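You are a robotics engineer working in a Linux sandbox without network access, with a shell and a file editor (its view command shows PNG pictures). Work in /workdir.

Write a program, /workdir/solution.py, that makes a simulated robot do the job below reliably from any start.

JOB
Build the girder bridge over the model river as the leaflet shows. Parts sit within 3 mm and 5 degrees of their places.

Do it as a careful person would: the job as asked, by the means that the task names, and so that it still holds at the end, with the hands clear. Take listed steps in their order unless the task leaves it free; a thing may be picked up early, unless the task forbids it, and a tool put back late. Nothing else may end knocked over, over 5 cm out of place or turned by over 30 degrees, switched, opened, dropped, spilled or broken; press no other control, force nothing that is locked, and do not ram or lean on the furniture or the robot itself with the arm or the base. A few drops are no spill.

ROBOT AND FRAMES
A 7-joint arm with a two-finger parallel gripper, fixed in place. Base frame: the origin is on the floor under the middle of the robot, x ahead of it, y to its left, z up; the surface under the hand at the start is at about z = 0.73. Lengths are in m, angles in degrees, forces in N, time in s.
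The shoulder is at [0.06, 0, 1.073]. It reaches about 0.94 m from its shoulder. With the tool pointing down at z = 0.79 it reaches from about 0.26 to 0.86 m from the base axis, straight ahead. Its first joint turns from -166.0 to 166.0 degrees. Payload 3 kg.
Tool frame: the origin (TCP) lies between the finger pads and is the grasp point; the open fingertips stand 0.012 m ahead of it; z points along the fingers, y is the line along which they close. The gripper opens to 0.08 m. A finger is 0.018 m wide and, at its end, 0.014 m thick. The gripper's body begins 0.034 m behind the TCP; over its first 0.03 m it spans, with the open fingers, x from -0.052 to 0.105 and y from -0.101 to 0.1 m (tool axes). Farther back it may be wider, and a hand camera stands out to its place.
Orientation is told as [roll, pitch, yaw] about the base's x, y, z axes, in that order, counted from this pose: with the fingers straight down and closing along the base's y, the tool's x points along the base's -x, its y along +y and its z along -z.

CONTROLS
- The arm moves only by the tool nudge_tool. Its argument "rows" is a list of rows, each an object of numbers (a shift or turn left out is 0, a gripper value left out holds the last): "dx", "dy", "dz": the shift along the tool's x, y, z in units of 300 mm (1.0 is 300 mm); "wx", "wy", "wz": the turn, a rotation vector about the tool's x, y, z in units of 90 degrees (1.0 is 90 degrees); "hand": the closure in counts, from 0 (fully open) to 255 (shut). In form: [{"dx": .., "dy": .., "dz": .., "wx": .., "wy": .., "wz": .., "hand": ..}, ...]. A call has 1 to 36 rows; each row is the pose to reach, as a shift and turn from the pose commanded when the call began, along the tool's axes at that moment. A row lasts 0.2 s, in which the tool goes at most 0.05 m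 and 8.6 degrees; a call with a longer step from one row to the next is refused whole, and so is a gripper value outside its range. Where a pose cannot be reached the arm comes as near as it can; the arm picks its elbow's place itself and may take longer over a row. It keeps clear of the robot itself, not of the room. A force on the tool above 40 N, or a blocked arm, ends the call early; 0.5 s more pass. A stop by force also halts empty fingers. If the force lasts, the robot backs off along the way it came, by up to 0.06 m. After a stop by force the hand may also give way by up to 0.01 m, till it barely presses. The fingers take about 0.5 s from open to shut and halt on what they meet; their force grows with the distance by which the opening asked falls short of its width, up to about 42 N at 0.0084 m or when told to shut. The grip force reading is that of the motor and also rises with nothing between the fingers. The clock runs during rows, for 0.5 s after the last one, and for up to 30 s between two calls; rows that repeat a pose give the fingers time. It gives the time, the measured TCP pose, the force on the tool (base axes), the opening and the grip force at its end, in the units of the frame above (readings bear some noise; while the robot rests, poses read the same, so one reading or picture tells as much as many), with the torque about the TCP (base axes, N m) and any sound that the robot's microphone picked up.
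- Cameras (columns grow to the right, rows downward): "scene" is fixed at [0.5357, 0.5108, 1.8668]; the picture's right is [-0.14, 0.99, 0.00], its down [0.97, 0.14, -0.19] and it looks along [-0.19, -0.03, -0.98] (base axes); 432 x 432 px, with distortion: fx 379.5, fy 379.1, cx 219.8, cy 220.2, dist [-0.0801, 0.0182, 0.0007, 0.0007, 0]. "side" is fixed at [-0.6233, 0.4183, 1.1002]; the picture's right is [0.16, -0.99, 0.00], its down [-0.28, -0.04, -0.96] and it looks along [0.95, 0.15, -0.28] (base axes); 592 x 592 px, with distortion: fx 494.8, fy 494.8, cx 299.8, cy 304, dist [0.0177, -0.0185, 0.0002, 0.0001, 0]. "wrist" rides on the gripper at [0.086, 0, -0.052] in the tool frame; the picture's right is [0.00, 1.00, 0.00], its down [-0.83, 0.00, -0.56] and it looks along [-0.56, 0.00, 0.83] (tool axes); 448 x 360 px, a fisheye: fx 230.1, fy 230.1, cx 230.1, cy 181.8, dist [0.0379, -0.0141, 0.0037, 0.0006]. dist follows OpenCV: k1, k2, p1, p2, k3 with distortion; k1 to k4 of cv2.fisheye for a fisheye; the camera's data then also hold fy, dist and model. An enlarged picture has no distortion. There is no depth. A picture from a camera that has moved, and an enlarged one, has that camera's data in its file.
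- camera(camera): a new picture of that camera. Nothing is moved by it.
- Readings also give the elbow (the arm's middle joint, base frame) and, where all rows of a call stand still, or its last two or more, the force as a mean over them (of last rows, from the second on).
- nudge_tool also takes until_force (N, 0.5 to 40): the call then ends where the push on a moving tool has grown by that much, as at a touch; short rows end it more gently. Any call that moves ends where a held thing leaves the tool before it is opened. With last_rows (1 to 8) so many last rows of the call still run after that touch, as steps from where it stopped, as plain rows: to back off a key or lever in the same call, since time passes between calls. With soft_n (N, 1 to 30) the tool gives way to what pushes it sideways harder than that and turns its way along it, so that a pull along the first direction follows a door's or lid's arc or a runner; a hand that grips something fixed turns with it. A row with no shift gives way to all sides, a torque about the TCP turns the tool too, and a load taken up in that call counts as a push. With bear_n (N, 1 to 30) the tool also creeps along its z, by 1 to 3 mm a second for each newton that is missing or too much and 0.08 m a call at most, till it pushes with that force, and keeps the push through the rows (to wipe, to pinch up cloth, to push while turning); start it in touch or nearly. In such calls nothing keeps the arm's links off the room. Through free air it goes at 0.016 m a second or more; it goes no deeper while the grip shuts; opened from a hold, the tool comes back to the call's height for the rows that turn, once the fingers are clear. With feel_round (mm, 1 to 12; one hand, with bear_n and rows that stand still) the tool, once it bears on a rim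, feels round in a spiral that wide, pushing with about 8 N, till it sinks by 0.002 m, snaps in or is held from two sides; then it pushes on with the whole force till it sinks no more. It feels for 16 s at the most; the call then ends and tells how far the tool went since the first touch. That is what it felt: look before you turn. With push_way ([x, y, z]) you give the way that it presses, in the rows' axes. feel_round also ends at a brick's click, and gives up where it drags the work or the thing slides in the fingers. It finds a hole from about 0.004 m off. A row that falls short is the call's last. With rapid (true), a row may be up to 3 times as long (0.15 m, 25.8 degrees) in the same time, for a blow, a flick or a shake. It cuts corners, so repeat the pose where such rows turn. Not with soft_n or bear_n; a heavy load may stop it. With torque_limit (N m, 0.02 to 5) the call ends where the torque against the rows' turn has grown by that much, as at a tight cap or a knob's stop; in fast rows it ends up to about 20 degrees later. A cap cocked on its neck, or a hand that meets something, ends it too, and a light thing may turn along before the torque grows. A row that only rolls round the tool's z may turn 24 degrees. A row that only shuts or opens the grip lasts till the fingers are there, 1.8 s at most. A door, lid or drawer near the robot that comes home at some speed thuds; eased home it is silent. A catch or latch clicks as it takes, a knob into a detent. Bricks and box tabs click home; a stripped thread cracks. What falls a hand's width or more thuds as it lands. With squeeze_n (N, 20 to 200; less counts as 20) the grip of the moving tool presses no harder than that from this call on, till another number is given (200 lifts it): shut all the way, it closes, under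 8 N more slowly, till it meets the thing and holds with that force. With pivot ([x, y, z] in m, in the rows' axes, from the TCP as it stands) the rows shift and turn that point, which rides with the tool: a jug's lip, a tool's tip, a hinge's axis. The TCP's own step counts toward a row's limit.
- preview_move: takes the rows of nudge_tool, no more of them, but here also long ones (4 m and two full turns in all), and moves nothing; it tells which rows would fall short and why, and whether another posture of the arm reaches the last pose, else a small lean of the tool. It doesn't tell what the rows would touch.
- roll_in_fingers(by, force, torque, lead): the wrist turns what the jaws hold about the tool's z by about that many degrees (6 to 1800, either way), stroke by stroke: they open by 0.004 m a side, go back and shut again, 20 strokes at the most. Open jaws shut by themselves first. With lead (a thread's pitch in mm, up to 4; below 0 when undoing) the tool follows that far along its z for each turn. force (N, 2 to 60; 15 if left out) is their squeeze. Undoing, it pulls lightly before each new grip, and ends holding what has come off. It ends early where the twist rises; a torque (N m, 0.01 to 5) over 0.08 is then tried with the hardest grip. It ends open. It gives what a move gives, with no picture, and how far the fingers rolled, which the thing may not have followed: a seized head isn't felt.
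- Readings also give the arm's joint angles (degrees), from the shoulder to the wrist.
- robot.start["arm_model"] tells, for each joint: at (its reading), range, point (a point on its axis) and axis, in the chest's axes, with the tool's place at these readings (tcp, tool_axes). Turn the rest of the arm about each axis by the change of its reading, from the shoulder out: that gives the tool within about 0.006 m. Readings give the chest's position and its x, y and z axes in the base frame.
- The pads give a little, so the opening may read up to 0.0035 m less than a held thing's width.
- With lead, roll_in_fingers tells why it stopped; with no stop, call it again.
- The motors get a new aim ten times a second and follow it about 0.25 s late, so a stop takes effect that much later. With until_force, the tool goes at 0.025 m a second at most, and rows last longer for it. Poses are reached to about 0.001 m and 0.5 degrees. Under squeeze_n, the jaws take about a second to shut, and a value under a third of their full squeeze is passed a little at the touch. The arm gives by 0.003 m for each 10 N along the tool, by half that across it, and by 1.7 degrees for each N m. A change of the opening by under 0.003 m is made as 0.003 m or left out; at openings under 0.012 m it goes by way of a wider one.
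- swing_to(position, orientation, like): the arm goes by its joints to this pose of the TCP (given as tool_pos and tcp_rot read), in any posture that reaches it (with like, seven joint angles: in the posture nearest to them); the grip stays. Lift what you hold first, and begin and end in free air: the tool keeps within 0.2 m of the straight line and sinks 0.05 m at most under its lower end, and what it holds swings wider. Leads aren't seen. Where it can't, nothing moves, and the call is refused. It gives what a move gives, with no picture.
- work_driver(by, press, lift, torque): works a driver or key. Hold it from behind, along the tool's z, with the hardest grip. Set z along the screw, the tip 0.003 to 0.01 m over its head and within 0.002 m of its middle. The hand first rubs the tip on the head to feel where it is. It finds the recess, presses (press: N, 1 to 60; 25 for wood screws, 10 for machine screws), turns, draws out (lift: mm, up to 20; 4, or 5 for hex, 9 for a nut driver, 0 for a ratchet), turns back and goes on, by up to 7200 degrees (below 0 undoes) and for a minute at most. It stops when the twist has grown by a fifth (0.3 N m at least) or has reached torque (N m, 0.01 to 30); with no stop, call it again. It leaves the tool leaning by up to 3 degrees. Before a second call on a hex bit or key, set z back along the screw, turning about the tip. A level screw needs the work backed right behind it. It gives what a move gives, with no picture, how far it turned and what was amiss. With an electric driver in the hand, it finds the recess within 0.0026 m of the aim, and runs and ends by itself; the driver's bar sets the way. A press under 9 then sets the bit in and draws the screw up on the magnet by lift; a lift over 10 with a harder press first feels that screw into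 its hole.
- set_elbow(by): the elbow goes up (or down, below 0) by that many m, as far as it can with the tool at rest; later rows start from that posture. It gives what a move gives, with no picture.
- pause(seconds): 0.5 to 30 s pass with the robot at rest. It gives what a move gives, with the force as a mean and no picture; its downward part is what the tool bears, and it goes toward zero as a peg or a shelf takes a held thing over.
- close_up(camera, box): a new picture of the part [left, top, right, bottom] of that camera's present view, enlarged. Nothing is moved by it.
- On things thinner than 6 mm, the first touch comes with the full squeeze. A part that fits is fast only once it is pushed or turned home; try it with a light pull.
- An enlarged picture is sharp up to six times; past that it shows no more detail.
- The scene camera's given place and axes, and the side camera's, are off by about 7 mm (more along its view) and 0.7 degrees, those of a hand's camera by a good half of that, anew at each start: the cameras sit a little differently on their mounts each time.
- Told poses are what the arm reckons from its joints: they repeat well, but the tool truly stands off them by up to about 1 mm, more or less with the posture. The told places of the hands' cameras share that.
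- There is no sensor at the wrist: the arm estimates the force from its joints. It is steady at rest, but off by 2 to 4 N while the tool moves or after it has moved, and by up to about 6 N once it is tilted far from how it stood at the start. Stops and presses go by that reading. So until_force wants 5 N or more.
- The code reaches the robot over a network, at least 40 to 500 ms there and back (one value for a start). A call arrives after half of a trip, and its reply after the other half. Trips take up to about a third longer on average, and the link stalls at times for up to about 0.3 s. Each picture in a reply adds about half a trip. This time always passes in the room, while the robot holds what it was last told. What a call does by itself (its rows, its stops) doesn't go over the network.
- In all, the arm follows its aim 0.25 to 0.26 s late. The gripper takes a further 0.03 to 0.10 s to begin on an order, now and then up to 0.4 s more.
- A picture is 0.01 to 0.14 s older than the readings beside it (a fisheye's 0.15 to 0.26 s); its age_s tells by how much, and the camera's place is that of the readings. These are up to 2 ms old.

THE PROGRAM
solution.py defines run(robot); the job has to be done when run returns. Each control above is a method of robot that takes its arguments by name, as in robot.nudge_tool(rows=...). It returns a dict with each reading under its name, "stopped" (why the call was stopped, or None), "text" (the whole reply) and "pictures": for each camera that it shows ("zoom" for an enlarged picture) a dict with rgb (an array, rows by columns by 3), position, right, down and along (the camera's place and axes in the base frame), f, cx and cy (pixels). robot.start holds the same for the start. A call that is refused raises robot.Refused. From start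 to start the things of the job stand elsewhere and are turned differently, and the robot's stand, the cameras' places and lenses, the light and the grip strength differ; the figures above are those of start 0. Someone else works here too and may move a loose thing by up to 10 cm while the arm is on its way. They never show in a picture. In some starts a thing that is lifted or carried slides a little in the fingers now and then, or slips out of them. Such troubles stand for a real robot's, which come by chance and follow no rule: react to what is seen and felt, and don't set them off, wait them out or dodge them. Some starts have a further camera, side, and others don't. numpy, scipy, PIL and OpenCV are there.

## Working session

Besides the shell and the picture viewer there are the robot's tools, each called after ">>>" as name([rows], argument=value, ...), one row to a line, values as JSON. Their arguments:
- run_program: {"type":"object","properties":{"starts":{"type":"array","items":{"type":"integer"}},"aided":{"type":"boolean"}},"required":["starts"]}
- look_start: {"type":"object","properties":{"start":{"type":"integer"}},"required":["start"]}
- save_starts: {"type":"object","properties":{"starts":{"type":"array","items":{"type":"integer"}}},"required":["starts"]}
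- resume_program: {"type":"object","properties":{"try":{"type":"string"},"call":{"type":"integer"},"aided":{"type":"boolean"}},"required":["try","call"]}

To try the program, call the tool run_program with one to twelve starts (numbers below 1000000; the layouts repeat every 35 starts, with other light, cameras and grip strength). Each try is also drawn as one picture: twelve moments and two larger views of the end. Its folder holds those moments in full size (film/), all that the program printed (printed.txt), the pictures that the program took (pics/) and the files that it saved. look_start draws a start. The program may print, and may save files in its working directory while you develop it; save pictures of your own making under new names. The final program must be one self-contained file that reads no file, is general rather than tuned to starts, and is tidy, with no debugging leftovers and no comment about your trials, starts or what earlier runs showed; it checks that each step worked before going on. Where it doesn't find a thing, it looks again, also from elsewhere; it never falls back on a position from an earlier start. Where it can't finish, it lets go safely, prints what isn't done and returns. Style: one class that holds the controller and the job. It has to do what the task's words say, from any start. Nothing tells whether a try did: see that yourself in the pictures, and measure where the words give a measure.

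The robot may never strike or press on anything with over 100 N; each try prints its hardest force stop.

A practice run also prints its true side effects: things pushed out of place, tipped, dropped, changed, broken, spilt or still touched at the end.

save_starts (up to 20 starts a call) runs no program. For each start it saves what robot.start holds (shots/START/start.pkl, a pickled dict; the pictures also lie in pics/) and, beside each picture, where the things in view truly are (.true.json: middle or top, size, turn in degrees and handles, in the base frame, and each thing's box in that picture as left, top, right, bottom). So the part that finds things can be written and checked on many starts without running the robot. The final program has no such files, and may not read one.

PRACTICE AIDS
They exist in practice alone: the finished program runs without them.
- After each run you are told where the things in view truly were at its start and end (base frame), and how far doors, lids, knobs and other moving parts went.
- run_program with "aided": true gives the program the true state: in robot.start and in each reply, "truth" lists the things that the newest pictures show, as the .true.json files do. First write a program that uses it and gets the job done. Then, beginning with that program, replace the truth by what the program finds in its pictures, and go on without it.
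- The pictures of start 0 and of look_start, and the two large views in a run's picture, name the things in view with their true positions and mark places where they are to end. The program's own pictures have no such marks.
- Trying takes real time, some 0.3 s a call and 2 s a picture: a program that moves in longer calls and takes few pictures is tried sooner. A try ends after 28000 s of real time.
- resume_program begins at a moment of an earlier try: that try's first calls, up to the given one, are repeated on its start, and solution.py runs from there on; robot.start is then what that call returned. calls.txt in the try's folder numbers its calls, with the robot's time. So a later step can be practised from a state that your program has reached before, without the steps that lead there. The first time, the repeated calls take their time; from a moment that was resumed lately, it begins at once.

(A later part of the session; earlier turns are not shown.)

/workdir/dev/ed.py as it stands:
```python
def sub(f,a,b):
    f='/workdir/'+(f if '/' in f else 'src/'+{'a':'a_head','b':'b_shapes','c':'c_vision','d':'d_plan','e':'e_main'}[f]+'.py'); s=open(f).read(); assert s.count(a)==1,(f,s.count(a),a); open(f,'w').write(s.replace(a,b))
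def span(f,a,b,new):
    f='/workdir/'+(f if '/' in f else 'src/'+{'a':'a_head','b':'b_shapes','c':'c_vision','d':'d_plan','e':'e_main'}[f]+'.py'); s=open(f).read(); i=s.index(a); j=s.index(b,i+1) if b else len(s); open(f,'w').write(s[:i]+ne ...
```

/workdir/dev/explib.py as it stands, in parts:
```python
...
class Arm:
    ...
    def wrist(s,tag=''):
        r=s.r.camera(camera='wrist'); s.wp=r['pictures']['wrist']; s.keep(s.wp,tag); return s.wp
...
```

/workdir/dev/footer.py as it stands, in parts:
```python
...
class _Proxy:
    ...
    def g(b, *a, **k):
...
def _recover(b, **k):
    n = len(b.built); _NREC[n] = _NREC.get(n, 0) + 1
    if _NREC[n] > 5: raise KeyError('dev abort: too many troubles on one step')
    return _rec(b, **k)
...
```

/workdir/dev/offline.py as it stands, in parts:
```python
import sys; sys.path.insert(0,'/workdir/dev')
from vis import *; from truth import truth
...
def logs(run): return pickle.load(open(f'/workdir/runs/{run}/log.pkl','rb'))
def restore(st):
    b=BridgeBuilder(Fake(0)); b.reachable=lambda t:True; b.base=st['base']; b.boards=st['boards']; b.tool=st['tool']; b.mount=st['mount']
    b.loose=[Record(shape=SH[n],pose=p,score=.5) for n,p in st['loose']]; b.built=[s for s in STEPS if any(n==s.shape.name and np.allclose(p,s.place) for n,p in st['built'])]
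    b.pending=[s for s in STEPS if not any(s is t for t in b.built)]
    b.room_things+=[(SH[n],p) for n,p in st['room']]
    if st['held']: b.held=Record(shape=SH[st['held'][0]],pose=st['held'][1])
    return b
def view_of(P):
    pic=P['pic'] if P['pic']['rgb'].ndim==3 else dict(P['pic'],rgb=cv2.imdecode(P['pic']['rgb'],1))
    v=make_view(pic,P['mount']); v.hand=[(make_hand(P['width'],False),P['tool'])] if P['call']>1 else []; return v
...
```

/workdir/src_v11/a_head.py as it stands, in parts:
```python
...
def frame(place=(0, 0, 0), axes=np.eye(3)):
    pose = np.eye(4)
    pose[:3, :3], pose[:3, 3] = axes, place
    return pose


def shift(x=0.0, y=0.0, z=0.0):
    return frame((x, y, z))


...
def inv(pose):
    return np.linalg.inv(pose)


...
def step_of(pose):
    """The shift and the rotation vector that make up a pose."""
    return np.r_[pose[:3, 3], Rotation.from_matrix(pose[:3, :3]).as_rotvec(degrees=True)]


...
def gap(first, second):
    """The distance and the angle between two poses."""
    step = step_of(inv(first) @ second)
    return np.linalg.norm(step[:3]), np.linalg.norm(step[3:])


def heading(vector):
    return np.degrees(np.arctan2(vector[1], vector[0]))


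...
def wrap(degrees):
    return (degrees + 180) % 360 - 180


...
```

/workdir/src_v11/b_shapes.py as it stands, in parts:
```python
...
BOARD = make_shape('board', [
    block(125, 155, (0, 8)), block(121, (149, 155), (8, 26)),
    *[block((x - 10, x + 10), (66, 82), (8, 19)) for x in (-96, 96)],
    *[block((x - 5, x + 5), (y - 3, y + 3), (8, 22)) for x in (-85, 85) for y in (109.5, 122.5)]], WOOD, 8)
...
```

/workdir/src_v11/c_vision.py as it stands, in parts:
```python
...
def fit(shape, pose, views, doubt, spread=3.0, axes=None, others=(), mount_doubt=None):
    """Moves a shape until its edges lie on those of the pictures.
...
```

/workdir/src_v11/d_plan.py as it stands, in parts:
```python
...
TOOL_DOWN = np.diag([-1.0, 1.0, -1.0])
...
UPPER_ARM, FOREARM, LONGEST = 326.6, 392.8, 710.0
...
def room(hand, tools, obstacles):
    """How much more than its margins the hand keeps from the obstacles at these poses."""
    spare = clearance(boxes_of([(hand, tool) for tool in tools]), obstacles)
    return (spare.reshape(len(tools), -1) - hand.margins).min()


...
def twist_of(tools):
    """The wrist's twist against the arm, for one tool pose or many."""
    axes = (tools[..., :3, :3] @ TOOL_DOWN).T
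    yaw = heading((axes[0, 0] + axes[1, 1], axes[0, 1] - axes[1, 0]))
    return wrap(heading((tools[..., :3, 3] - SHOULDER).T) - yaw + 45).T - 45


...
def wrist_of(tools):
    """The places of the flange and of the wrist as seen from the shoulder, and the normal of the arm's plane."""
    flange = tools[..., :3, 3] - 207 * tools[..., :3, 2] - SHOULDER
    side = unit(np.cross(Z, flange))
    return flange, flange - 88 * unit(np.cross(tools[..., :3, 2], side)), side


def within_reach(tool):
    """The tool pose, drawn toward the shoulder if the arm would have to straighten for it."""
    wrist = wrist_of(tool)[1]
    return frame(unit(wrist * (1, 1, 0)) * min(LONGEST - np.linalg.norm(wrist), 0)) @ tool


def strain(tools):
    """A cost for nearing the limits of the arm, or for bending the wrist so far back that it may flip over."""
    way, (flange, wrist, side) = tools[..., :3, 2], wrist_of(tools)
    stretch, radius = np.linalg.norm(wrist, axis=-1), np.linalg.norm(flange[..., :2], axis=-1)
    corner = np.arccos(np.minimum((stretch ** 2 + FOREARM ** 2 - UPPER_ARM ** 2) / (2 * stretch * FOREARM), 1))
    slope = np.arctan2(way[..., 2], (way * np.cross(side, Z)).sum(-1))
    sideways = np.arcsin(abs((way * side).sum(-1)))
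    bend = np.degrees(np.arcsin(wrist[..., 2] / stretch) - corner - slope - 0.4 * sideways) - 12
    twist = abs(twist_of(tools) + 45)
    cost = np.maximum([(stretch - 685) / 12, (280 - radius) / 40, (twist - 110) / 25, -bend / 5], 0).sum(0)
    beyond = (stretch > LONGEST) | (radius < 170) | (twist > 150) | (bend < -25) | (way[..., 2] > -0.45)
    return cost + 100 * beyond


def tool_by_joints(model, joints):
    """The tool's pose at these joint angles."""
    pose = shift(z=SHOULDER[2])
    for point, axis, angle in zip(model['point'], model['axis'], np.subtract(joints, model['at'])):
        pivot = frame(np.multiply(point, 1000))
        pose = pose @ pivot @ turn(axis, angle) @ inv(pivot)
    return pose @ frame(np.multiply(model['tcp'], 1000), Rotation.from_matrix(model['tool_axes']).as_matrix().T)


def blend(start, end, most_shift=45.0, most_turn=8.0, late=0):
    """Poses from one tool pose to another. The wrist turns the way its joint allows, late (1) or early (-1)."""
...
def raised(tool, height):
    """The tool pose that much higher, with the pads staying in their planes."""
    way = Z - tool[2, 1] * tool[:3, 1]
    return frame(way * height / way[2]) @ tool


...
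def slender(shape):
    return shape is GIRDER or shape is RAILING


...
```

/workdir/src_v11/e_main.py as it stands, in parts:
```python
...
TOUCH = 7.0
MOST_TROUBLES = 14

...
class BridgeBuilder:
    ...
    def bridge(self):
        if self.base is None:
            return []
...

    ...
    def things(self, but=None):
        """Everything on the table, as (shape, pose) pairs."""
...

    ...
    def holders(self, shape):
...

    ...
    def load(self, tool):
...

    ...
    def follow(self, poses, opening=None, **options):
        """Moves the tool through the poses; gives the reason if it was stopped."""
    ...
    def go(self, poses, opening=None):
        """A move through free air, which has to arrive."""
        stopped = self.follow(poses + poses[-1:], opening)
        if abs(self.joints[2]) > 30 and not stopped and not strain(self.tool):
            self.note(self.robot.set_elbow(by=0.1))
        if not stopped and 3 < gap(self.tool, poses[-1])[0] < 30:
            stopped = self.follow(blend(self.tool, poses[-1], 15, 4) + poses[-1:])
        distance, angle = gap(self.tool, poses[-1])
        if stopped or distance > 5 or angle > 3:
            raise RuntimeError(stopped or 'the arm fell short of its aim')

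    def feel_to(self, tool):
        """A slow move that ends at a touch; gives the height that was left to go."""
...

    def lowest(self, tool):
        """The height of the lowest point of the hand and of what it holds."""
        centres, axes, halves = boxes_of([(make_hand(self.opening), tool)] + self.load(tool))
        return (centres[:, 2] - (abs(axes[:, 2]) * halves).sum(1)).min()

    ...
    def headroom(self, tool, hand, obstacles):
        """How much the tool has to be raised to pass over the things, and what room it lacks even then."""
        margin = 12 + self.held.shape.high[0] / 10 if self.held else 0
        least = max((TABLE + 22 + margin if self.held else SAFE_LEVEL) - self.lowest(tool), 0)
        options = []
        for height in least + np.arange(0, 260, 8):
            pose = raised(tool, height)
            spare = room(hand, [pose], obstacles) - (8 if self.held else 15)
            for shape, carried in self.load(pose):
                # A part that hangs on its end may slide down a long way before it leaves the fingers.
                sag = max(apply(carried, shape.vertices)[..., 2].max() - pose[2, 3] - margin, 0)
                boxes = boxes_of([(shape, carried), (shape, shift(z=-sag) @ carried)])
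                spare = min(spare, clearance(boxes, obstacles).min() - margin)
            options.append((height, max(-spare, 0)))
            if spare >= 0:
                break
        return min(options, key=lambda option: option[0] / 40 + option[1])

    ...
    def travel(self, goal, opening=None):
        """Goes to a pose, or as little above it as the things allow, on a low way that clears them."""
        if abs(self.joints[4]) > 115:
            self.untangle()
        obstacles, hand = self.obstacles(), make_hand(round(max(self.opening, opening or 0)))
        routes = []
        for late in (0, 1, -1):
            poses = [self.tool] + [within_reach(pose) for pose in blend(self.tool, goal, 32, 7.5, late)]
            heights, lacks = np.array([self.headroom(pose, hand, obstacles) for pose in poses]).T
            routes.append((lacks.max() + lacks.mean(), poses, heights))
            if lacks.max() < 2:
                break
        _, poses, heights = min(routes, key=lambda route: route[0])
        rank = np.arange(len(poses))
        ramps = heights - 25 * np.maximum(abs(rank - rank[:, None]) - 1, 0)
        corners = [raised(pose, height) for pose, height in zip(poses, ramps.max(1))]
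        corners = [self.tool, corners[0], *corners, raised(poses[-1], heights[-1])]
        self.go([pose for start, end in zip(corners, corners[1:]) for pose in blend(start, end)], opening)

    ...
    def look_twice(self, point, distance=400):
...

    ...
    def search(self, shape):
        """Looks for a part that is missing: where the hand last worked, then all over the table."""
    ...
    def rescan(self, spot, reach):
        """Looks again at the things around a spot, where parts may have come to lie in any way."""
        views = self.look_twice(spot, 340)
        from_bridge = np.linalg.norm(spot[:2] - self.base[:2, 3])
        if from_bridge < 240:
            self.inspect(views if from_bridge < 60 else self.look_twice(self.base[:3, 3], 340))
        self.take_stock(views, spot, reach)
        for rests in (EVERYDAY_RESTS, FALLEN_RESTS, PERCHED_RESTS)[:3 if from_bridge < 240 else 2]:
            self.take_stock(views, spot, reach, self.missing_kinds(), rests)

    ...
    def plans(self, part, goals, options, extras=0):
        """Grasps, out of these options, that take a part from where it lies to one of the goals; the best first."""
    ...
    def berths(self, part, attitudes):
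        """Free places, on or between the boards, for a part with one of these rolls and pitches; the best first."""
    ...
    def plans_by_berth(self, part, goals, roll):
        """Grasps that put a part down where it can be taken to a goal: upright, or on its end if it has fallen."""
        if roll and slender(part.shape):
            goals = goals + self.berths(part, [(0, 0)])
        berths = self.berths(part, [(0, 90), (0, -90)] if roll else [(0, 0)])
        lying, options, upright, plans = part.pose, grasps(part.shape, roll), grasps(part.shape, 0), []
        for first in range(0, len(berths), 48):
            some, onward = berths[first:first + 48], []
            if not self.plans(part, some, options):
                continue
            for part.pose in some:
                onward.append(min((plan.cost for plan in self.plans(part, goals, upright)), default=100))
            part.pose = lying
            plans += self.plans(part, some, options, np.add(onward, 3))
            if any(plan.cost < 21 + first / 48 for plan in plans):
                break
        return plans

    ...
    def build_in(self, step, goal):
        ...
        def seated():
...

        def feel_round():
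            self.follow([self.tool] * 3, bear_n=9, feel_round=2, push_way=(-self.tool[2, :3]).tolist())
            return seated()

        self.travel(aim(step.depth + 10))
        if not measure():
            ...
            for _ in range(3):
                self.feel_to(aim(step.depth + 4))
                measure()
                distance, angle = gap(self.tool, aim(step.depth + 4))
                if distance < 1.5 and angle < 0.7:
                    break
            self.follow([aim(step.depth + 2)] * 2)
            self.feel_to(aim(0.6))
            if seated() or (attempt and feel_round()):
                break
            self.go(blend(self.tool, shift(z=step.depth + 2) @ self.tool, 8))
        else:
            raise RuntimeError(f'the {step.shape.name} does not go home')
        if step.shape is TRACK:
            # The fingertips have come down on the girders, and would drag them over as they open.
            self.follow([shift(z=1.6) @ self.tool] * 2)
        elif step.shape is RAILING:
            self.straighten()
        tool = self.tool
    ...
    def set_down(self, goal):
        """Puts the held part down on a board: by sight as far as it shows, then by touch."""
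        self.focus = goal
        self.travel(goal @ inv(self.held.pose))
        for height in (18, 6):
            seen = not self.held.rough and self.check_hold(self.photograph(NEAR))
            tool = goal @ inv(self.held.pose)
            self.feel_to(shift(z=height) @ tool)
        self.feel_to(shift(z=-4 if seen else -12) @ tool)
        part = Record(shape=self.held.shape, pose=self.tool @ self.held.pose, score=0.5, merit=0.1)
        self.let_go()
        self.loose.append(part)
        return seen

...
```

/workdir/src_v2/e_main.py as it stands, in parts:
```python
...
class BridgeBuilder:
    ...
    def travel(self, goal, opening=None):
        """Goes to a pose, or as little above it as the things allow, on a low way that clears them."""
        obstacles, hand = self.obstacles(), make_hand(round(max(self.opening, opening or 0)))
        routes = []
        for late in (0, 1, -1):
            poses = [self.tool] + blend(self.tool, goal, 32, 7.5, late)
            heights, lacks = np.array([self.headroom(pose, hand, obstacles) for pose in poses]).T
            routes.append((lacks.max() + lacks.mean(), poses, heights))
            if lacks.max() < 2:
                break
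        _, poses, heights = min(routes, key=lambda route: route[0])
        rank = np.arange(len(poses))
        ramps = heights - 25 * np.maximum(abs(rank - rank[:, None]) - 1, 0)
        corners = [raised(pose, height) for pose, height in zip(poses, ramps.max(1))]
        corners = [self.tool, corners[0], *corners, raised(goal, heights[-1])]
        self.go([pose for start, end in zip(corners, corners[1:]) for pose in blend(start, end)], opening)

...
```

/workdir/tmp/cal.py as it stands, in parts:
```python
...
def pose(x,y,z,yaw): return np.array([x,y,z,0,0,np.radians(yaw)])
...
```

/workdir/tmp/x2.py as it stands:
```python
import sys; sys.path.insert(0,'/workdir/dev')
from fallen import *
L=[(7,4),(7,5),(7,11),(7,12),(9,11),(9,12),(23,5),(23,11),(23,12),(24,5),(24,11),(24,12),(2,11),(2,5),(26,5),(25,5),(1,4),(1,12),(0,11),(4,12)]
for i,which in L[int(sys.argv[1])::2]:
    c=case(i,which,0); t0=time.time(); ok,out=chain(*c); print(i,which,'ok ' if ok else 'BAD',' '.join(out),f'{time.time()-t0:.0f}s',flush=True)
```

```bash
cd /workdir; cat > tmp/q7.py <<'E'
import sys,re,glob; sys.path.insert(0,'/workdir/dev')
from offline import *
rows=[]
for f in glob.glob('/workdir/runs/04[0-7]*/log.txt')+glob.glob('/workdir/runs/03*/log.txt'):
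    for l in open(f):
        m=re.search(r'nudge.* t=[\d.]+ \[([^\]]*)\] \[([^\]]*)\] e .* q \[([^\]]*)\]',l)
        if m: rows.append([float(x) for g in m.groups() for x in g.replace(',',' ').split()])
R=np.array(rows); print(R.shape)
tools=np.array([frame(r[:3],Rotation.from_euler('xyz',r[3:6],degrees=True).as_matrix()@TOOL_DOWN) for r in R]); q=R[:,6:]  # q2..q7
way,(flange,wrist,side)=tools[:,:3,2],wrist_of(tools)
stretch=np.linalg.norm(wrist,axis=-1)
corner=np.arccos(np.minimum((stretch**2+FOREARM**2-UPPER_ARM**2)/(2*stretch*FOREARM),1))
slope=np.arctan2(way[...,2],(way*np.cross(side,Z)).sum(-1)); sideways=np.arcsin((way*side).sum(-1))
bend=np.degrees(np.arcsin(wrist[...,2]/stretch)-corner-slope-0.4*abs(sideways))-12
tw=twist_of(tools)
ok=(abs(q[:,1])<12)&(abs(q[:,3])<100)
err=wrap(q[:,5]-tw)
print('n',ok.sum(),'old err pct',np.percentile(abs(err[ok]),[50,90,99]))
raw=np.arcsin(wrist[...,2]/stretch)-corner-slope
for off in (0,6,12,18):
    el=np.arcsin(wrist[...,2]/stretch)-corner-np.radians(off)
    fore=np.cos(el)[:,None]*np.cross(side,Z)+np.sin(el)[:,None]*Z
    h=np.cross(fore,way); h*=np.sign((h*side).sum(-1))[:,None]
    t2=heading(((h*tools[:,:3,1]).sum(-1),(h*tools[:,:3,0]).sum(-1)))
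    for s in (1,-1):
        e=wrap(q[:,5]-s*t2); big=ok&(abs(sideways)>.3)&(bend>5)
        print(off,s,np.percentile(abs(e[ok]),[50,90,99]).round(1),np.percentile(abs(e[big]),[50,90,99]).round(1))
big=ok&(abs(sideways)>.3)&(bend>5); print('old big',big.sum(),np.percentile(abs(err[big]),[50,90,99]).round(1))
for k in np.flatnonzero((q[:,5]>115))[:12]: print(q[k],tw[k].round(),np.degrees(sideways[k]).round(),bend[k].round(),strain(tools[k]).round(1))
print('q7 range',q[:,5].min(),q[:,5].max(),(q[:,5]>115).sum(),(q[:,5]<-200).sum())
E
python tmp/q7.py; grep -B12 'met something beside the cap' runs/047_start1108/log.txt runs/047_start1109/log.txt -h | grep -v ' pic ' | cut -c9-170
```

```text
(8264, 12)
n 3922 old err pct [ 4.48 26.14 58.12]
0 1 [ 2.9  7.5 17.3] [4.1 7.1 9.3]
0 -1 [ 78.1 157.  176.9] [ 94.2 166.9 175.9]
6 1 [ 2.5  7.1 19.6] [1.9 4.2 6. ]
6 -1 [ 78.2 156.9 176.9] [ 96.5 166.1 175.9]
12 1 [ 2.7  8.9 43.5] [ 2.7  8.7 13.9]
12 -1 [ 77.2 157.  177.5] [ 95.8 167.4 178.7]
18 1 [ 3.3 13.1 92.6] [ 6.2 15.6 25.3]
18 -1 [ 80.5 157.4 177.6] [ 96.5 165.2 178.2]
old big 473 [24.5 45.7 63.2]
[ 43. -35.  88. -40.  68. 116.] 85.0 -59.0 46.0 0.8
[ 44. -35.  88. -40.  68. 117.] 86.0 -58.0 46.0 0.8
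[ 57. -41.  88. -30.  60. 119.] 86.0 -59.0 37.0 0.8
[ 58. -40.  87. -30.  60. 119.] 86.0 -58.0 36.0 0.8
[ 59. -42.  87. -27.  59. 118.] 86.0 -58.0 36.0 0.8
[ 59. -42.  87. -27.  59. 118.] 86.0 -58.0 36.0 0.8
[ 45. -29.  83. -41.  73. 117.] 88.0 -58.0 52.0 0.9
[ 60. -39.  82. -29.  64. 119.] 88.0 -58.0 42.0 0.9
[ 62. -40.  81. -27.  63. 119.] 88.0 -58.0 42.0 0.9
[ 63. -40.  80. -26.  63. 119.] 88.0 -58.0 42.0 0.9
[ 63. -40.  80. -26.  63. 119.] 88.0 -58.0 42.0 0.9
[ 43. -24.  83. -44.  74. 118.] 87.0 -58.0 52.0 0.9
q7 range -209.0 119.0 31 4
  #79 nudge 8 [] t=135.2 [616.6 183.4 817.5] [-0.9, 0.0, 40.0] e [1 0.1 0.2 0 0 0.3] F [-1 -1 0] w 52.1 q [30 8 119 -10 32 -15] 
  locate cap 1.0 [-0.5 1.5 -0.2 5.6 0.1 -0.1] [617.6 182.6 738.9][-0.2 0.1 40.2] m=0.63/0.30 n=804
  plan 0.10 grasp [0 0 13.5][180 0 180] open 52.0 direct
  #83 nudge 8 [] t=138.5 [589.4 216.6 834] [-28.0, 0.1, 40.3] e [0.5 0.8 0.1 0 0.3 0.2] F [1 1 0] w 52.1 q [26 -12 124 -44 32 25] 
  #85 nudge 8 [] t=141.0 [617.8 183.3 816.9] [0.0, -0.3, 40.4] e [0.5 0.4 0.5 0 -0.1 0.1] F [0 0 0] w 52.1 q [30 9 119 -8 32 -17] 
  locate cap 1.0 [-0.3 0 0.7 0 0.3 0] [617.4 182.5 739.4][0 0.3 40.2] m=0.63/0.30 n=794
  #87 nudge 2 [] t=142.7 [617.1 182 797.1] [-0.2, 0.2, 40.4] e [1.4 0.4 0.6 0.3 0 -0.1] F [1 0 1] w 52.1 q [32 8 118 -9 30 -16] 
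  #88 nudge 5 ['until'] t=145.2 [618.4 182.5 760.3] [0.2, 0.3, 40.3] e [1.1 -0.3 -7.6 0.1 0.2 -0.2] F [0 0 1] w 51.8 q [37 7 116 -10 27 -16] stopped in row 5: the
!! pick the fingers met something beside the cap []

  base [0.3 -0.4 -0.2 -0.1 0.1 0.1] m=0.63
  misfit pier 0.26 [0 -0.3 0.7 -0.5 -0.3 0.2] [612.7 445.1 746.5][-0.6 -0.3 140.4] m=0.65/0.30 n=333
== complete cap 2
  plan 3.65 grasp [0 0 13.5][180 0 180] open 45.0 direct
  #76 nudge 18 [] t=150.7 [713.9 107.9 832.7] [24.6, 0.0, 53.3] e [0.4 0.2 -0.5 0.1 0.4 0] F [-1 1 -2] w 45.0 q [49 17 80 4 70 -49] 
  #78 nudge 8 [] t=153.8 [683.4 130.7 818.8] [-3.2, -0.5, 53.0] e [-0.4 -1 -0.9 -0.2 0 0.1] F [-1 -1 -1] w 45.0 q [35 8 109 -12 34 -32] 
  locate cap 1.0 [-0.5 1.6 -0.4 3.5 0 -0.2] [683.7 129.9 738.5][0 -0.2 53.1] m=0.64/0.30 n=806
  #80 nudge 2 [] t=156.2 [684.2 128.2 796.4] [-0.2, 0.3, 53.1] e [0.2 -0.6 -0.4 0 0.4 0] F [-1 0 -1] w 45.0 q [39 9 106 -10 36 -35] 
  #81 nudge 5 ['until'] t=158.9 [684.7 128.6 763.7] [0.0, -0.2, 53.1] e [0.4 -0.5 -12.2 0 0.2 0] F [0 -1 0] w 45.0 q [43 9 105 -11 33 -35] stopped in row 5: the f
!! pick the fingers met something beside the cap []
```

```bash
cd /workdir; sed -n '113,135p' runs/047_start1108/log.txt | grep 'loose\|locate\|plan\|UNKN' | cut -c9-170; python - <<'E'
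import sys; sys.path.insert(0,'/workdir/dev')
from ed import sub, span
sub('d', '''    slope = np.arctan2(way[..., 2], (way * np.cross(side, Z)).sum(-1))
    sideways = np.arcsin(abs((way * side).sum(-1)))
    bend = np.degrees(np.arcsin(wrist[..., 2] / stretch) - corner - slope - 0.4 * sideways) - 12
    twist = abs(twist_of(tools) + 45)
    cost = np.maximum([(stretch - 685) / 12, (280 - radius) / 40, (twist - 110) / 25, -bend / 5], 0).sum(0)
    beyond = (stretch > LONGEST) | (radius < 170) | (twist > 150) | (bend < -25) | (way[..., 2] > -0.45)
    return cost + 100 * beyond
''', '''    rise, ahead = np.arcsin(wrist[..., 2] / stretch) - corner - 0.1, np.cross(side, Z)
    slope = np.arctan2(way[..., 2], (way * ahead).sum(-1))
    sideways = np.arcsin(abs((way * side).sum(-1)))
    bend = np.degrees(rise - slope - 0.4 * sideways) - 6.3
    # A sideways lean swings the wrist's hinge round, which the last joint has to make up for.
    hinge = np.cross(np.cos(rise)[..., None] * ahead + np.sin(rise)[..., None] * Z, way)
    last_joint = heading(np.einsum('...i,...ij', hinge, tools[..., :3, [1, 0]]).T).T
    twist = twist_of(tools) + 45
    twist, winding = abs(twist), abs(twist + wrap(last_joint + 45 - twist)) * (bend > 5)
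    costs = [(stretch - 685) / 12, (280 - radius) / 40, (twist - 110) / 25, (winding - 150) / 4, -bend / 5]
    beyond = (stretch > LONGEST) | (radius < 170) | (twist > 150) | (bend < -25) | (way[..., 2] > -0.45)
    return np.maximum(costs, 0).sum(0) + 100 * beyond
''')
E
cat > tmp/q7b.py <<'E'
exec(open('/workdir/tmp/q7.py').read().split("way,(flange")[0])
import inspect
src=open('/workdir/src/d_plan.py').read(); f=src[src.index('def strain'):src.index('def tool_by_joints')].replace('def strain','def parts').replace('return np.maximum(costs, 0).sum(0) + 100 * beyond','return winding,bend,costs[3]')
exec(f)
w,bend,c=parts(tools); ok=(abs(q[:,1])<12)&(bend>5)
print(np.percentile(abs(w-abs(q[:,5]+45))[ok],[50,90,99,100]))
lim=abs(q[:,5]+45)>160
print('at limit',lim.sum(),np.sort(c[lim]).round(1)); print('not at limit, penalised',(c[~lim]>0).sum(),np.sort(c[~lim])[-40:].round(1))
print(parts(tools[5])[0],w[5], parts(tools[:6].reshape(2,3,4,4))[0], w[:6])
E
python tmp/q7b.py
```

```text
  loose cap [639 157.5 737.7][-2.3 0.5 47.9] 0.54
  plan 1.57 grasp [0 0 13.5][180 0 180] open 52.0 direct
  locate cap 1.0 [-0.6 0.4 1 1.6 -0.2 0.1] [638.2 157.4 738.7][-0.7 0.3 48] m=0.64/0.31 n=802
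(8264, 12)
[ 2.32  6.51 11.01 22.18]
at limit 35 [-37.5 -37.5 -37.5 -37.5   3.7   3.9   4.2   4.3   5.3   5.3   5.4   5.4   5.5   5.5   5.5   5.5   5.5   5.5   5.5   5.6   5.6   5.6   5.6   5.9   5.9   6.    6.1   6.1   6.1   6.1   6.2   6.4   6.5
   6.5   6.6]
not at limit, penalised 11 [-4.4 -4.4 -4.4 -4.3 -4.2 -4.2 -3.8 -3.7 -3.7 -2.9 -2.7 -2.6 -2.5 -2.5 -2.4 -2.4 -2.4 -2.3 -2.2 -2.2 -2.2 -2.1 -2.1 -1.2 -1.1 -0.9 -0.8 -0.1 -0.   1.2  1.3  1.3  1.3  3.   3.1  3.1  3.1  4.2  5.5
  5.9]
36.975413142728286 36.975413142728286 [[44.76 89.46 16.06]
 [88.88 45.04 36.98]] [44.76 89.46 16.06 88.88 45.04 36.98]
```

```bash
cd /workdir; cat > tmp/bd.py <<'E'
import sys; sys.path.insert(0,'/workdir/dev')
from offline import *
for run in sys.argv[1:]:
    P,_=logs(run)
    for i,p in enumerate(P):
        if 'state' not in p or i<14 or p['where'] not in ('look','set_down'): continue
        b=restore(p['state']); views=[view_of(P[k]) for k in ((i-1,i) if p['where']=='look' else (i,))]
        for k,board in enumerate(b.boards):
            r=fit(BOARD,board,views,(3,3,0.3,0.1,0.1,1),3,others=[t for t in b.things() if t[0] is not BOARD]+b.load(p['tool']))
            if r.count>150:
                tr=[(t['centre'][:2],t['yaw']) for t in p['truth'] or [] if 'board' in t['name'] and np.linalg.norm(np.multiply(t['centre'][:2],1000)-board[:2,3])<50]
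                print(run[-4:],i,p['where'][:4],k,step_of(inv(board)@r.pose)[[0,1,5]].round(1),f'm={r.match:.2f} n={r.count}',r.pose[:2,3].round(1),tr)
    del P
E
python tmp/bd.py 047_start1108 047_start1092 | head -70
```

```text
1108 29 look 1 [-0.4 -0.1  0. ] m=0.72 n=435 [674.1 268.2] [([0.674, 0.268], -50.0)]
1108 47 look 0 [-0.  -2.3 -0.1] m=0.58 n=243 [231.2 703.7] []
1108 47 look 1 [ 0.6  1.9 -0.1] m=0.55 n=227 [676.3 268.6] [([0.674, 0.269], -50.0)]
1108 59 look 0 [-0.   0.7  0. ] m=0.73 n=365 [233.4 705.7] [([0.231, 0.705], -48.0)]
1108 67 set_ 1 [ 0.4 -0.1  0.1] m=0.66 n=167 [674.6 267.5] [([0.674, 0.269], -50.0)]
1108 68 set_ 1 [ 0.5 -0.1  0. ] m=0.67 n=167 [674.7 267.4] [([0.674, 0.269], -50.0)]
1108 72 look 1 [0.9 0.8 0. ] m=0.69 n=453 [675.6 267.8] [([0.674, 0.269], -50.0)]
1108 78 look 0 [-0.   0.5 -0. ] m=0.73 n=368 [233.3 705.5] [([0.231, 0.705], -48.0)]
1108 86 set_ 1 [ 0.2 -1.2  0.7] m=0.43 n=174 [673.6 267. ] [([0.67, 0.266], -49.0)]
1108 87 set_ 1 [-0.7 -1.8  0.4] m=0.42 n=166 [672.6 267.2] [([0.67, 0.266], -49.0)]
1108 91 look 1 [ 0.5 -3.9  0.8] m=0.71 n=383 [671.8 265. ] [([0.67, 0.266], -49.0)]
1108 95 look 0 [ 0.1 -0.1 -0. ] m=0.71 n=564 [232.9 705.1] [([0.231, 0.705], -48.0)]
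1108 97 look 1 [-0.3 -3.9  0.8] m=0.76 n=464 [671.2 265.6] [([0.671, 0.266], -49.0)]
1108 99 look 1 [-0.8 -0.8 -1.1] m=0.34 n=371 [673.3 268. ] [([0.671, 0.266], -49.0)]
1108 103 look 1 [ 0.2 -4.1  0.8] m=0.71 n=452 [671.4 265.1] [([0.671, 0.266], -49.0)]
1108 111 look 1 [ 0.5 -3.9  0.8] m=0.70 n=451 [671.8 265. ] [([0.671, 0.266], -49.0)]
1092 44 look 0 [-0.4 -2.3 -0.1] m=0.55 n=166 [257.  673.3] []
1092 44 look 1 [ 0.8  2.  -0.2] m=0.56 n=190 [731.9 212.8] [([0.731, 0.213], -43.0)]
1092 54 set_ 1 [ 1.3 -2.4 -0.5] m=0.63 n=186 [729.3 209.2] []
1092 58 set_ 1 [0.  0.4 0. ] m=0.71 n=169 [730.2 212.2] [([0.731, 0.213], -43.0)]
1092 59 set_ 1 [ 0.8  0.5 -0.1] m=0.71 n=163 [730.9 211.7] [([0.731, 0.213], -43.0)]
1092 65 look 0 [ 0.6 -2.7  0.4] m=0.54 n=208 [257.5 672.3] [([0.258, 0.676], -42.0)]
1092 65 look 1 [ 0.4  2.1 -0.5] m=0.57 n=165 [731.7 213.1] []
1092 69 set_ 1 [ 4.3 -1.8 -0.3] m=0.60 n=185 [731.9 207.7] []
1092 74 look 0 [-0.6  0.4 -0. ] m=0.70 n=525 [258.6 675.5] [([0.258, 0.676], -42.0)]
1092 80 look 0 [-0.5  1.   0. ] m=0.71 n=369 [259.1 675.9] [([0.258, 0.676], -42.0)]
1092 90 look 0 [-0.8  0.4 -0. ] m=0.68 n=561 [258.5 675.6] [([0.258, 0.676], -42.0)]
1092 92 look 1 [-0.1  0.7 -0. ] m=0.73 n=587 [730.4 212.5] [([0.731, 0.213], -43.0)]
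1092 94 look 0 [-0.7  0.4  0. ] m=0.73 n=377 [258.6 675.5] [([0.258, 0.676], -42.0)]
1092 97 look 0 [-0.7  0.2  0. ] m=0.72 n=380 [258.4 675.4] [([0.258, 0.676], -42.0)]
1092 100 look 0 [-0.7  0.4 -0. ] m=0.70 n=381 [258.5 675.5] [([0.258, 0.676], -42.0)]
```

```bash
cd /workdir; python - <<'E'
import sys; sys.path.insert(0,'/workdir/dev')
from ed import sub, span
sub('e', '''        if stopped or distance > 5 or angle > 3:
            raise''', '''        if stopped or distance > 5 or angle > 3:
            self.dead_ends.append((poses[-1], 150))
            raise''')
sub('e', '''            pose = raised(tool, height)
            spare = room(hand''', '''            pose = within_reach(raised(tool, height))
            spare = room(hand''')
sub('e', '''            poses = [self.tool] + [within_reach(pose) for pose in blend(self.tool, goal, 32, 7.5, late)]
''', '''            poses = [self.tool] + blend(self.tool, goal, 32, 7.5, late)
''')
sub('e', '''        corners = [raised(pose, height) for pose, height in zip(poses, ramps.max(1))]
        corners = [self.tool, corners[0], *corners, raised(poses[-1], heights[-1])]
''', '''        corners = [raised(pose, height) for pose, height in zip(poses + poses[-1:], [*ramps.max(1), heights[-1]])]
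        corners = [self.tool, *map(within_reach, corners[:1] + corners)]
''')
sub('e', '''    def lowest(self, tool):''', '''    def feel_round(self, width):
        """Bears down on the held part and feels round for its way in."""
        self.follow([self.tool] * 3, bear_n=9, feel_round=width, push_way=(-self.tool[2, :3]).tolist())

    def lowest(self, tool):''')
sub('e', '''        def feel_round():
            self.follow([self.tool] * 3, bear_n=9, feel_round=2, push_way=(-self.tool[2, :3]).tolist())
            return seated()

''', '')
sub('e', '''            if seated() or (attempt and feel_round()):
                break
''', '''            if seated():
                break
            if attempt:
                self.feel_round(2)
                if seated():
                    break
''')
sub('e', '''            self.feel_to(shift(z=height) @ tool)
        self.feel_to(shift(z=-4 if seen else -12) @ tool)
''', '''            left = self.feel_to(shift(z=height) @ tool)
        if left > 1.5 and any(gap(goal, holder)[0] < 1 for holder in self.holders(self.held.shape)):
            self.feel_round(3)
            tool = frame((self.tool - tool)[:3, 3] * (1, 1, 0)) @ tool
        self.feel_to(shift(z=-4 if seen else -12) @ tool)
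''')
sub('e', '''        views = self.look_twice(spot, 340)
        from_bridge''', '''        views = self.look_twice(spot, 340)
        for index, board in enumerate(self.boards):
            result = fit(BOARD, board, views, (3, 3, 0.3, 0.1, 0.1, 1), others=self.bridge())
            if result.count > 300 and result.match > 0.62:
                self.boards[index] = result.pose
        from_bridge''')
sub('e', '''        if roll and slender(part.shape):
            goals = goals + self.berths(part, [(0, 0)])
''', '''        holders = self.berths(part, [(0, 0)]) if roll and slender(part.shape) else []
        goals, detours = goals + holders, [0] * len(goals) + [4] * len(holders)
''')
sub('e', "self.plans(part, goals, upright)), default=100))", "self.plans(part, goals, upright, detours)), default=100))")
sub('e', "MOST_TROUBLES = 14", "MOST_TROUBLES = 20")
E
python dev/unused.py; export OMP_NUM_THREADS=1 OPENBLAS_NUM_THREADS=1
(timeout 560 python tmp/x2.py 0 > tmp/f0.txt 2>&1 &) ; timeout 550 python tmp/x2.py 1 > tmp/f1.txt 2>&1; sleep 40; cat tmp/f0.txt tmp/f1.txt | sort -n -k1 -k2
```

```text
unused ['__init__']
unread fields set()
[]
no doc ['__init__', 'fingers_room', 'exposure', 'seated']
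Still running in the background as job /tmp/bash_jobs.1000/41f8b47e7ecf (pid 5869).
```

```bash
cd /workdir; cat tmp/f0.txt tmp/f1.txt | sort -n -k1 -k2; pgrep -af 'tmp/x2.py'; cat /tmp/bash_jobs.1000/41f8b47e7ecf/rc
```

```text
0 11 ok  e19 D5 6s
1 4 ok  r12 e19 D9 29s
2 5 ok  r12 e21 D4 122s
2 11 ok  e23 D5 43s
7 4 ok  e23 D7 19s
7 5 ok  e26(s4) h11 D2 65s
7 11 ok  e21 D6 39s
7 12 ok  e23 D7 53s
9 11 ok  e20 D7 25s
9 12 ok  e17 D6 47s
23 5 ok  r12 e21 h11 D1 20s
23 11 ok  e20 D7 14s
23 12 ok  e22 D8 41s
24 5 ok  e23 h15(s5) D3 75s
24 11 ok  e24(s3) D7 20s
24 12 ok  e23 h11 D1 78s
26 5 ok  e23(s5) D1 142s
0
```

```bash
cd /workdir; sed -i 's|if any(plan.cost < 21 + first / 48 for plan in plans):|if any(plan.cost < 23 + first / 48 for plan in plans):|' src/e_main.py; sed -i 's/_NREC\[n\] > 5/_NREC[n] > 8/' dev/footer.py; dev/mk.sh dev/drops2.py
```

```text
1790 solution.py
```

>>> run_program(starts=[1092,1108,1109,1087], aided=true)

```text
start 1092: the program ran to its end; ended at 959 s after 565 calls; force stops 0; side effects: none; picture: runs/048_start1092/film.png
truly, at the start (base frame, m): river base middle [0.496, 0.46, 0.742], turned -144.0 degrees; stone pier middle [0.27, 0.68, 0.765], turned 113.0 degrees; pier cap middle [0.195, 0.582, 0.746], turned 144.0 degrees; plate girder middle [0.336, 0.761, 0.757], turned -42.0 degrees; cross beam middle [0.158, 0.736, 0.748], turned 149.0 degrees; cross beam middle [0.337, 0.574, 0.748], turned -91.0 degrees; bridge railing middle [0.308, 0.73, 0.758], turned -42.0 degrees; stone pier middle [0.677, 0.023, 0.757], turned 46.0 degrees; pier cap middle [0.745, 0.074, 0.746], turned 19.0 degrees; plate girder middle [0.809, 0.298, 0.757], turned -43.0 degrees; cross beam middle [0.639, 0.164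, 0.748], turned -43.0 degrees; cross beam middle [0.568, 0.174, 0.748], turned 158.0 degrees; bridge railing middle [0.781, 0.268, 0.758], turned -43.0 degrees; track deck middle [0.736, 0.22, 0.747], turned -43.0 degrees
truly, at the end (base frame, m): river base middle [0.496, 0.46, 0.742], turned -144.0 degrees; stone pier middle [0.427, 0.41, 0.773], turned 36.0 degrees; pier cap middle [0.427, 0.41, 0.8], turned -144.0 degrees; plate girder middle [0.514, 0.435, 0.815], turned -144.0 degrees; cross beam middle [0.522, 0.478, 0.831], turned -144.0 degrees; cross beam middle [0.419, 0.404, 0.831], turned -144.0 degrees; bridge railing middle [0.47, 0.496, 0.85], turned 36.0 degrees; stone pier middle [0.565, 0.509, 0.773], turned 35.0 degrees; pier cap middle [0.564, 0.509, 0.8], turned 36.0 degrees; plate girder middle [0.479, 0.484, 0.815], turned -144.0 degrees; cross beam middle [0.47, 0.44, 0.831], turned 36.0 degrees; cross beam middle [0.574, 0.515, 0.831], turned -144.0 degrees; bridge railing middle [0.522, 0.423, 0.85], turned 35.0 degrees; track deck middle [0.497, 0.459, 0.838], turned -144.0 degrees; bridge leaflet middle [0.788, 0.599, 0.863], turned -51.0 degrees; bridge deck board middle [0.733, 0.215, 0.743], turned -42.0 degrees
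Trouble: drop girder.
Trouble: drop girder.
Trouble: drop railing.
Trouble: drop railing.
Trouble: the fingers did not close on the railing.
The bridge is built.

start 1108: the program ran to its end; ended at 920 s after 563 calls; force stops 0; side effects: none; picture: runs/048_start1108/film.png
truly, at the start (base frame, m): river base middle [0.446, 0.489, 0.742], turned 42.0 degrees; stone pier middle [0.22, 0.488, 0.757], turned -100.0 degrees; pier cap middle [0.06, 0.665, 0.746], turned 107.0 degrees; plate girder middle [0.317, 0.783, 0.757], turned -48.0 degrees; cross beam middle [0.164, 0.769, 0.748], turned -51.0 degrees; cross beam middle [0.29, 0.597, 0.748], turned 138.0 degrees; bridge railing middle [0.286, 0.755, 0.758], turned -48.0 degrees; stone pier middle [0.654, 0.069, 0.764], turned -112.0 degrees; pier cap middle [0.617, 0.183, 0.746], turned -50.0 degrees; plate girder middle [0.762, 0.343, 0.757], turned -50.0 degrees; cross beam middle [0.577, 0.231, 0.748], turned -50.0 degrees; cross beam middle [0.543, 0.271, 0.748], turned -50.0 degrees; bridge railing middle [0.73, 0.316, 0.758], turned -50.0 degrees; track deck middle [0.68, 0.274, 0.747], turned -50.0 degrees; bridge parts board middle [0.231, 0.705, 0.743], turned -48.0 degrees
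truly, at the end (base frame, m): river base middle [0.446, 0.489, 0.742], turned 42.0 degrees; stone pier middle [0.383, 0.432, 0.773], turned -138.0 degrees; pier cap middle [0.51, 0.546, 0.8], turned 42.0 degrees; plate girder middle [0.467, 0.467, 0.815], turned -138.0 degrees; cross beam middle [0.47, 0.511, 0.831], turned -138.0 degrees; cross beam middle [0.375, 0.425, 0.831], turned -138.0 degrees; bridge railing middle [0.416, 0.522, 0.85], turned 42.0 degrees; stone pier middle [0.509, 0.546, 0.773], turned -138.0 degrees; pier cap middle [0.383, 0.433, 0.8], turned 42.0 degrees; plate girder middle [0.426, 0.512, 0.815], turned -138.0 degrees; cross beam middle [0.423, 0.468, 0.831], turned 42.0 degrees; cross beam middle [0.518, 0.553, 0.831], turned 42.0 degrees; bridge railing middle [0.477, 0.455, 0.85], turned -138.0 degrees; track deck middle [0.446, 0.489, 0.838], turned -138.0 degrees; bridge leaflet middle [0.76, 0.67, 0.863], turned -59.0 degrees; bridge deck board middle [0.676, 0.27, 0.743], turned -49.0 degrees
Trouble: drop girder.
Trouble: drop girder.
Trouble: drop railing.
Trouble: drop railing.
The bridge is built.

start 1109: the program ran to its end; ended at 831 s after 398 calls; force stops 0; side effects: none; picture: runs/048_start1109/film.png
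truly, at the start (base frame, m): river base middle [0.557, 0.38, 0.742], turned 50.0 degrees; stone pier middle [0.142, 0.654, 0.765], turned 152.0 degrees; pier cap middle [0.197, 0.737, 0.746], turned 15.0 degrees; plate girder middle [0.336, 0.749, 0.757], turned -45.0 degrees; cross beam middle [0.191, 0.522, 0.748], turned -88.0 degrees; cross beam middle [0.281, 0.524, 0.748], turned -47.0 degrees; bridge railing middle [0.306, 0.719, 0.758], turned -45.0 degrees; stone pier middle [0.752, 0.07, 0.765], turned -43.0 degrees; pier cap middle [0.685, 0.129, 0.746], turned 143.0 degrees; plate girder middle [0.825, 0.293, 0.757], turned -43.0 degrees; cross beam middle [0.655, 0.159, 0.748], turned -43.0 degrees; cross beam middle [0.617, 0.194, 0.748], turned -43.0 degrees; bridge railing middle [0.797, 0.263, 0.758], turned -43.0 degrees; track deck middle [0.753, 0.215, 0.747], turned -43.0 degrees; bridge deck board middle [0.746, 0.208, 0.743], turned -43.0 degrees
truly, at the end (base frame, m): river base middle [0.557, 0.38, 0.742], turned 50.0 degrees; stone pier middle [0.612, 0.445, 0.773], turned 50.0 degrees; pier cap middle [0.613, 0.445, 0.8], turned 50.0 degrees; plate girder middle [0.347, 0.761, 0.75], turned -45.0 degrees; cross beam middle [0.191, 0.522, 0.748], turned -88.0 degrees; cross beam middle [0.28, 0.524, 0.748], turned -47.0 degrees; bridge railing middle [0.306, 0.719, 0.758], turned -45.0 degrees; stone pier middle [0.502, 0.316, 0.773], turned 49.0 degrees; pier cap middle [0.502, 0.316, 0.8], turned -130.0 degrees; plate girder middle [0.58, 0.361, 0.815], turned -130.0 degrees; cross beam middle [0.656, 0.159, 0.748], turned -43.0 degrees; cross beam middle [0.617, 0.195, 0.748], turned -43.0 degrees; bridge railing middle [0.797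, 0.263, 0.758], turned -43.0 degrees; track deck middle [0.753, 0.215, 0.747], turned -43.0 degrees; bridge parts board middle [0.253, 0.667, 0.743], turned -45.0 degrees; bridge leaflet middle [0.779, 0.65, 0.863], turned -49.0 degrees
Trouble: drop girder.
Trouble: drop girder.
Trouble: the girder is not where it was.
Trouble: there is no way to grip the girder.
Trouble: the fingers met something beside the girder.
Trouble: the fingers met something beside the girder.
Trouble: the fingers met something beside the girder.
Trouble: the girder is not where it was.
Trouble: the girder is not where it was.
Trouble: the fingers met something beside the girder.
Stopped: 'dev abort: too many troubles on one step'.
Not built in: girder, cross beam, cross beam, cross beam, cross beam, track, railing, railing.

start 1087: the program ran to its end; ended at 1151 s after 592 calls; force stops 0; side effects: none; picture: runs/048_start1087/film.png
truly, at the start (base frame, m): river base middle [0.496, 0.458, 0.742], turned 21.0 degrees; stone pier middle [0.174, 0.758, 0.763], turned -71.0 degrees; pier cap middle [0.082, 0.615, 0.738], turned 42.0 degrees; plate girder middle [0.368, 0.755, 0.757], turned -45.0 degrees; cross beam middle [0.298, 0.629, 0.748], turned -53.0 degrees; cross beam middle [0.194, 0.636, 0.748], turned 40.0 degrees; bridge railing middle [0.338, 0.726, 0.758], turned -45.0 degrees; stone pier middle [0.719, 0.069, 0.764], turned 7.0 degrees; pier cap middle [0.625, 0.121, 0.746], turned 166.0 degrees; plate girder middle [0.767, 0.342, 0.757], turned -39.0 degrees; cross beam middle [0.605, 0.197, 0.748], turned -39.0 degrees; cross beam middle [0.538, 0.213, 0.748], turned 134.0 degrees; bridge railing middle [0.74, 0.309, 0.758], turned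 -39.0 degrees; track deck middle [0.699, 0.259, 0.747], turned -39.0 degrees; bridge parts board middle [0.286, 0.673, 0.743], turned -45.0 degrees
truly, at the end (base frame, m): river base middle [0.496, 0.458, 0.742], turned 21.0 degrees; stone pier middle [0.417, 0.427, 0.773], turned -158.0 degrees; pier cap middle [0.575, 0.489, 0.8], turned 21.0 degrees; plate girder middle [0.486, 0.486, 0.815], turned 21.0 degrees; cross beam middle [0.407, 0.423, 0.831], turned -158.0 degrees; cross beam middle [0.526, 0.47, 0.831], turned 21.0 degrees; bridge railing middle [0.513, 0.417, 0.85], turned -159.0 degrees; stone pier middle [0.575, 0.488, 0.773], turned 21.0 degrees; pier cap middle [0.417, 0.426, 0.8], turned -159.0 degrees; plate girder middle [0.508, 0.43, 0.815], turned 22.0 degrees; cross beam middle [0.467, 0.446, 0.831], turned 21.0 degrees; cross beam middle [0.586, 0.493, 0.831], turned -158.0 degrees; bridge railing middle [0.48, 0.5, 0.85], turned -159.0 degrees; track deck middle [0.497, 0.458, 0.838], turned 22.0 degrees; bridge leaflet middle [0.761, 0.668, 0.863], turned -44.0 degrees; bridge deck board middle [0.693, 0.251, 0.743], turned -39.0 degrees
Trouble: drop girder.
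Trouble: drop girder.
Trouble: the cross beam has slipped from the fingers.
Trouble: drop railing.
Trouble: drop railing.
Trouble: the railing does not seem to sit right.
The bridge is built.
```

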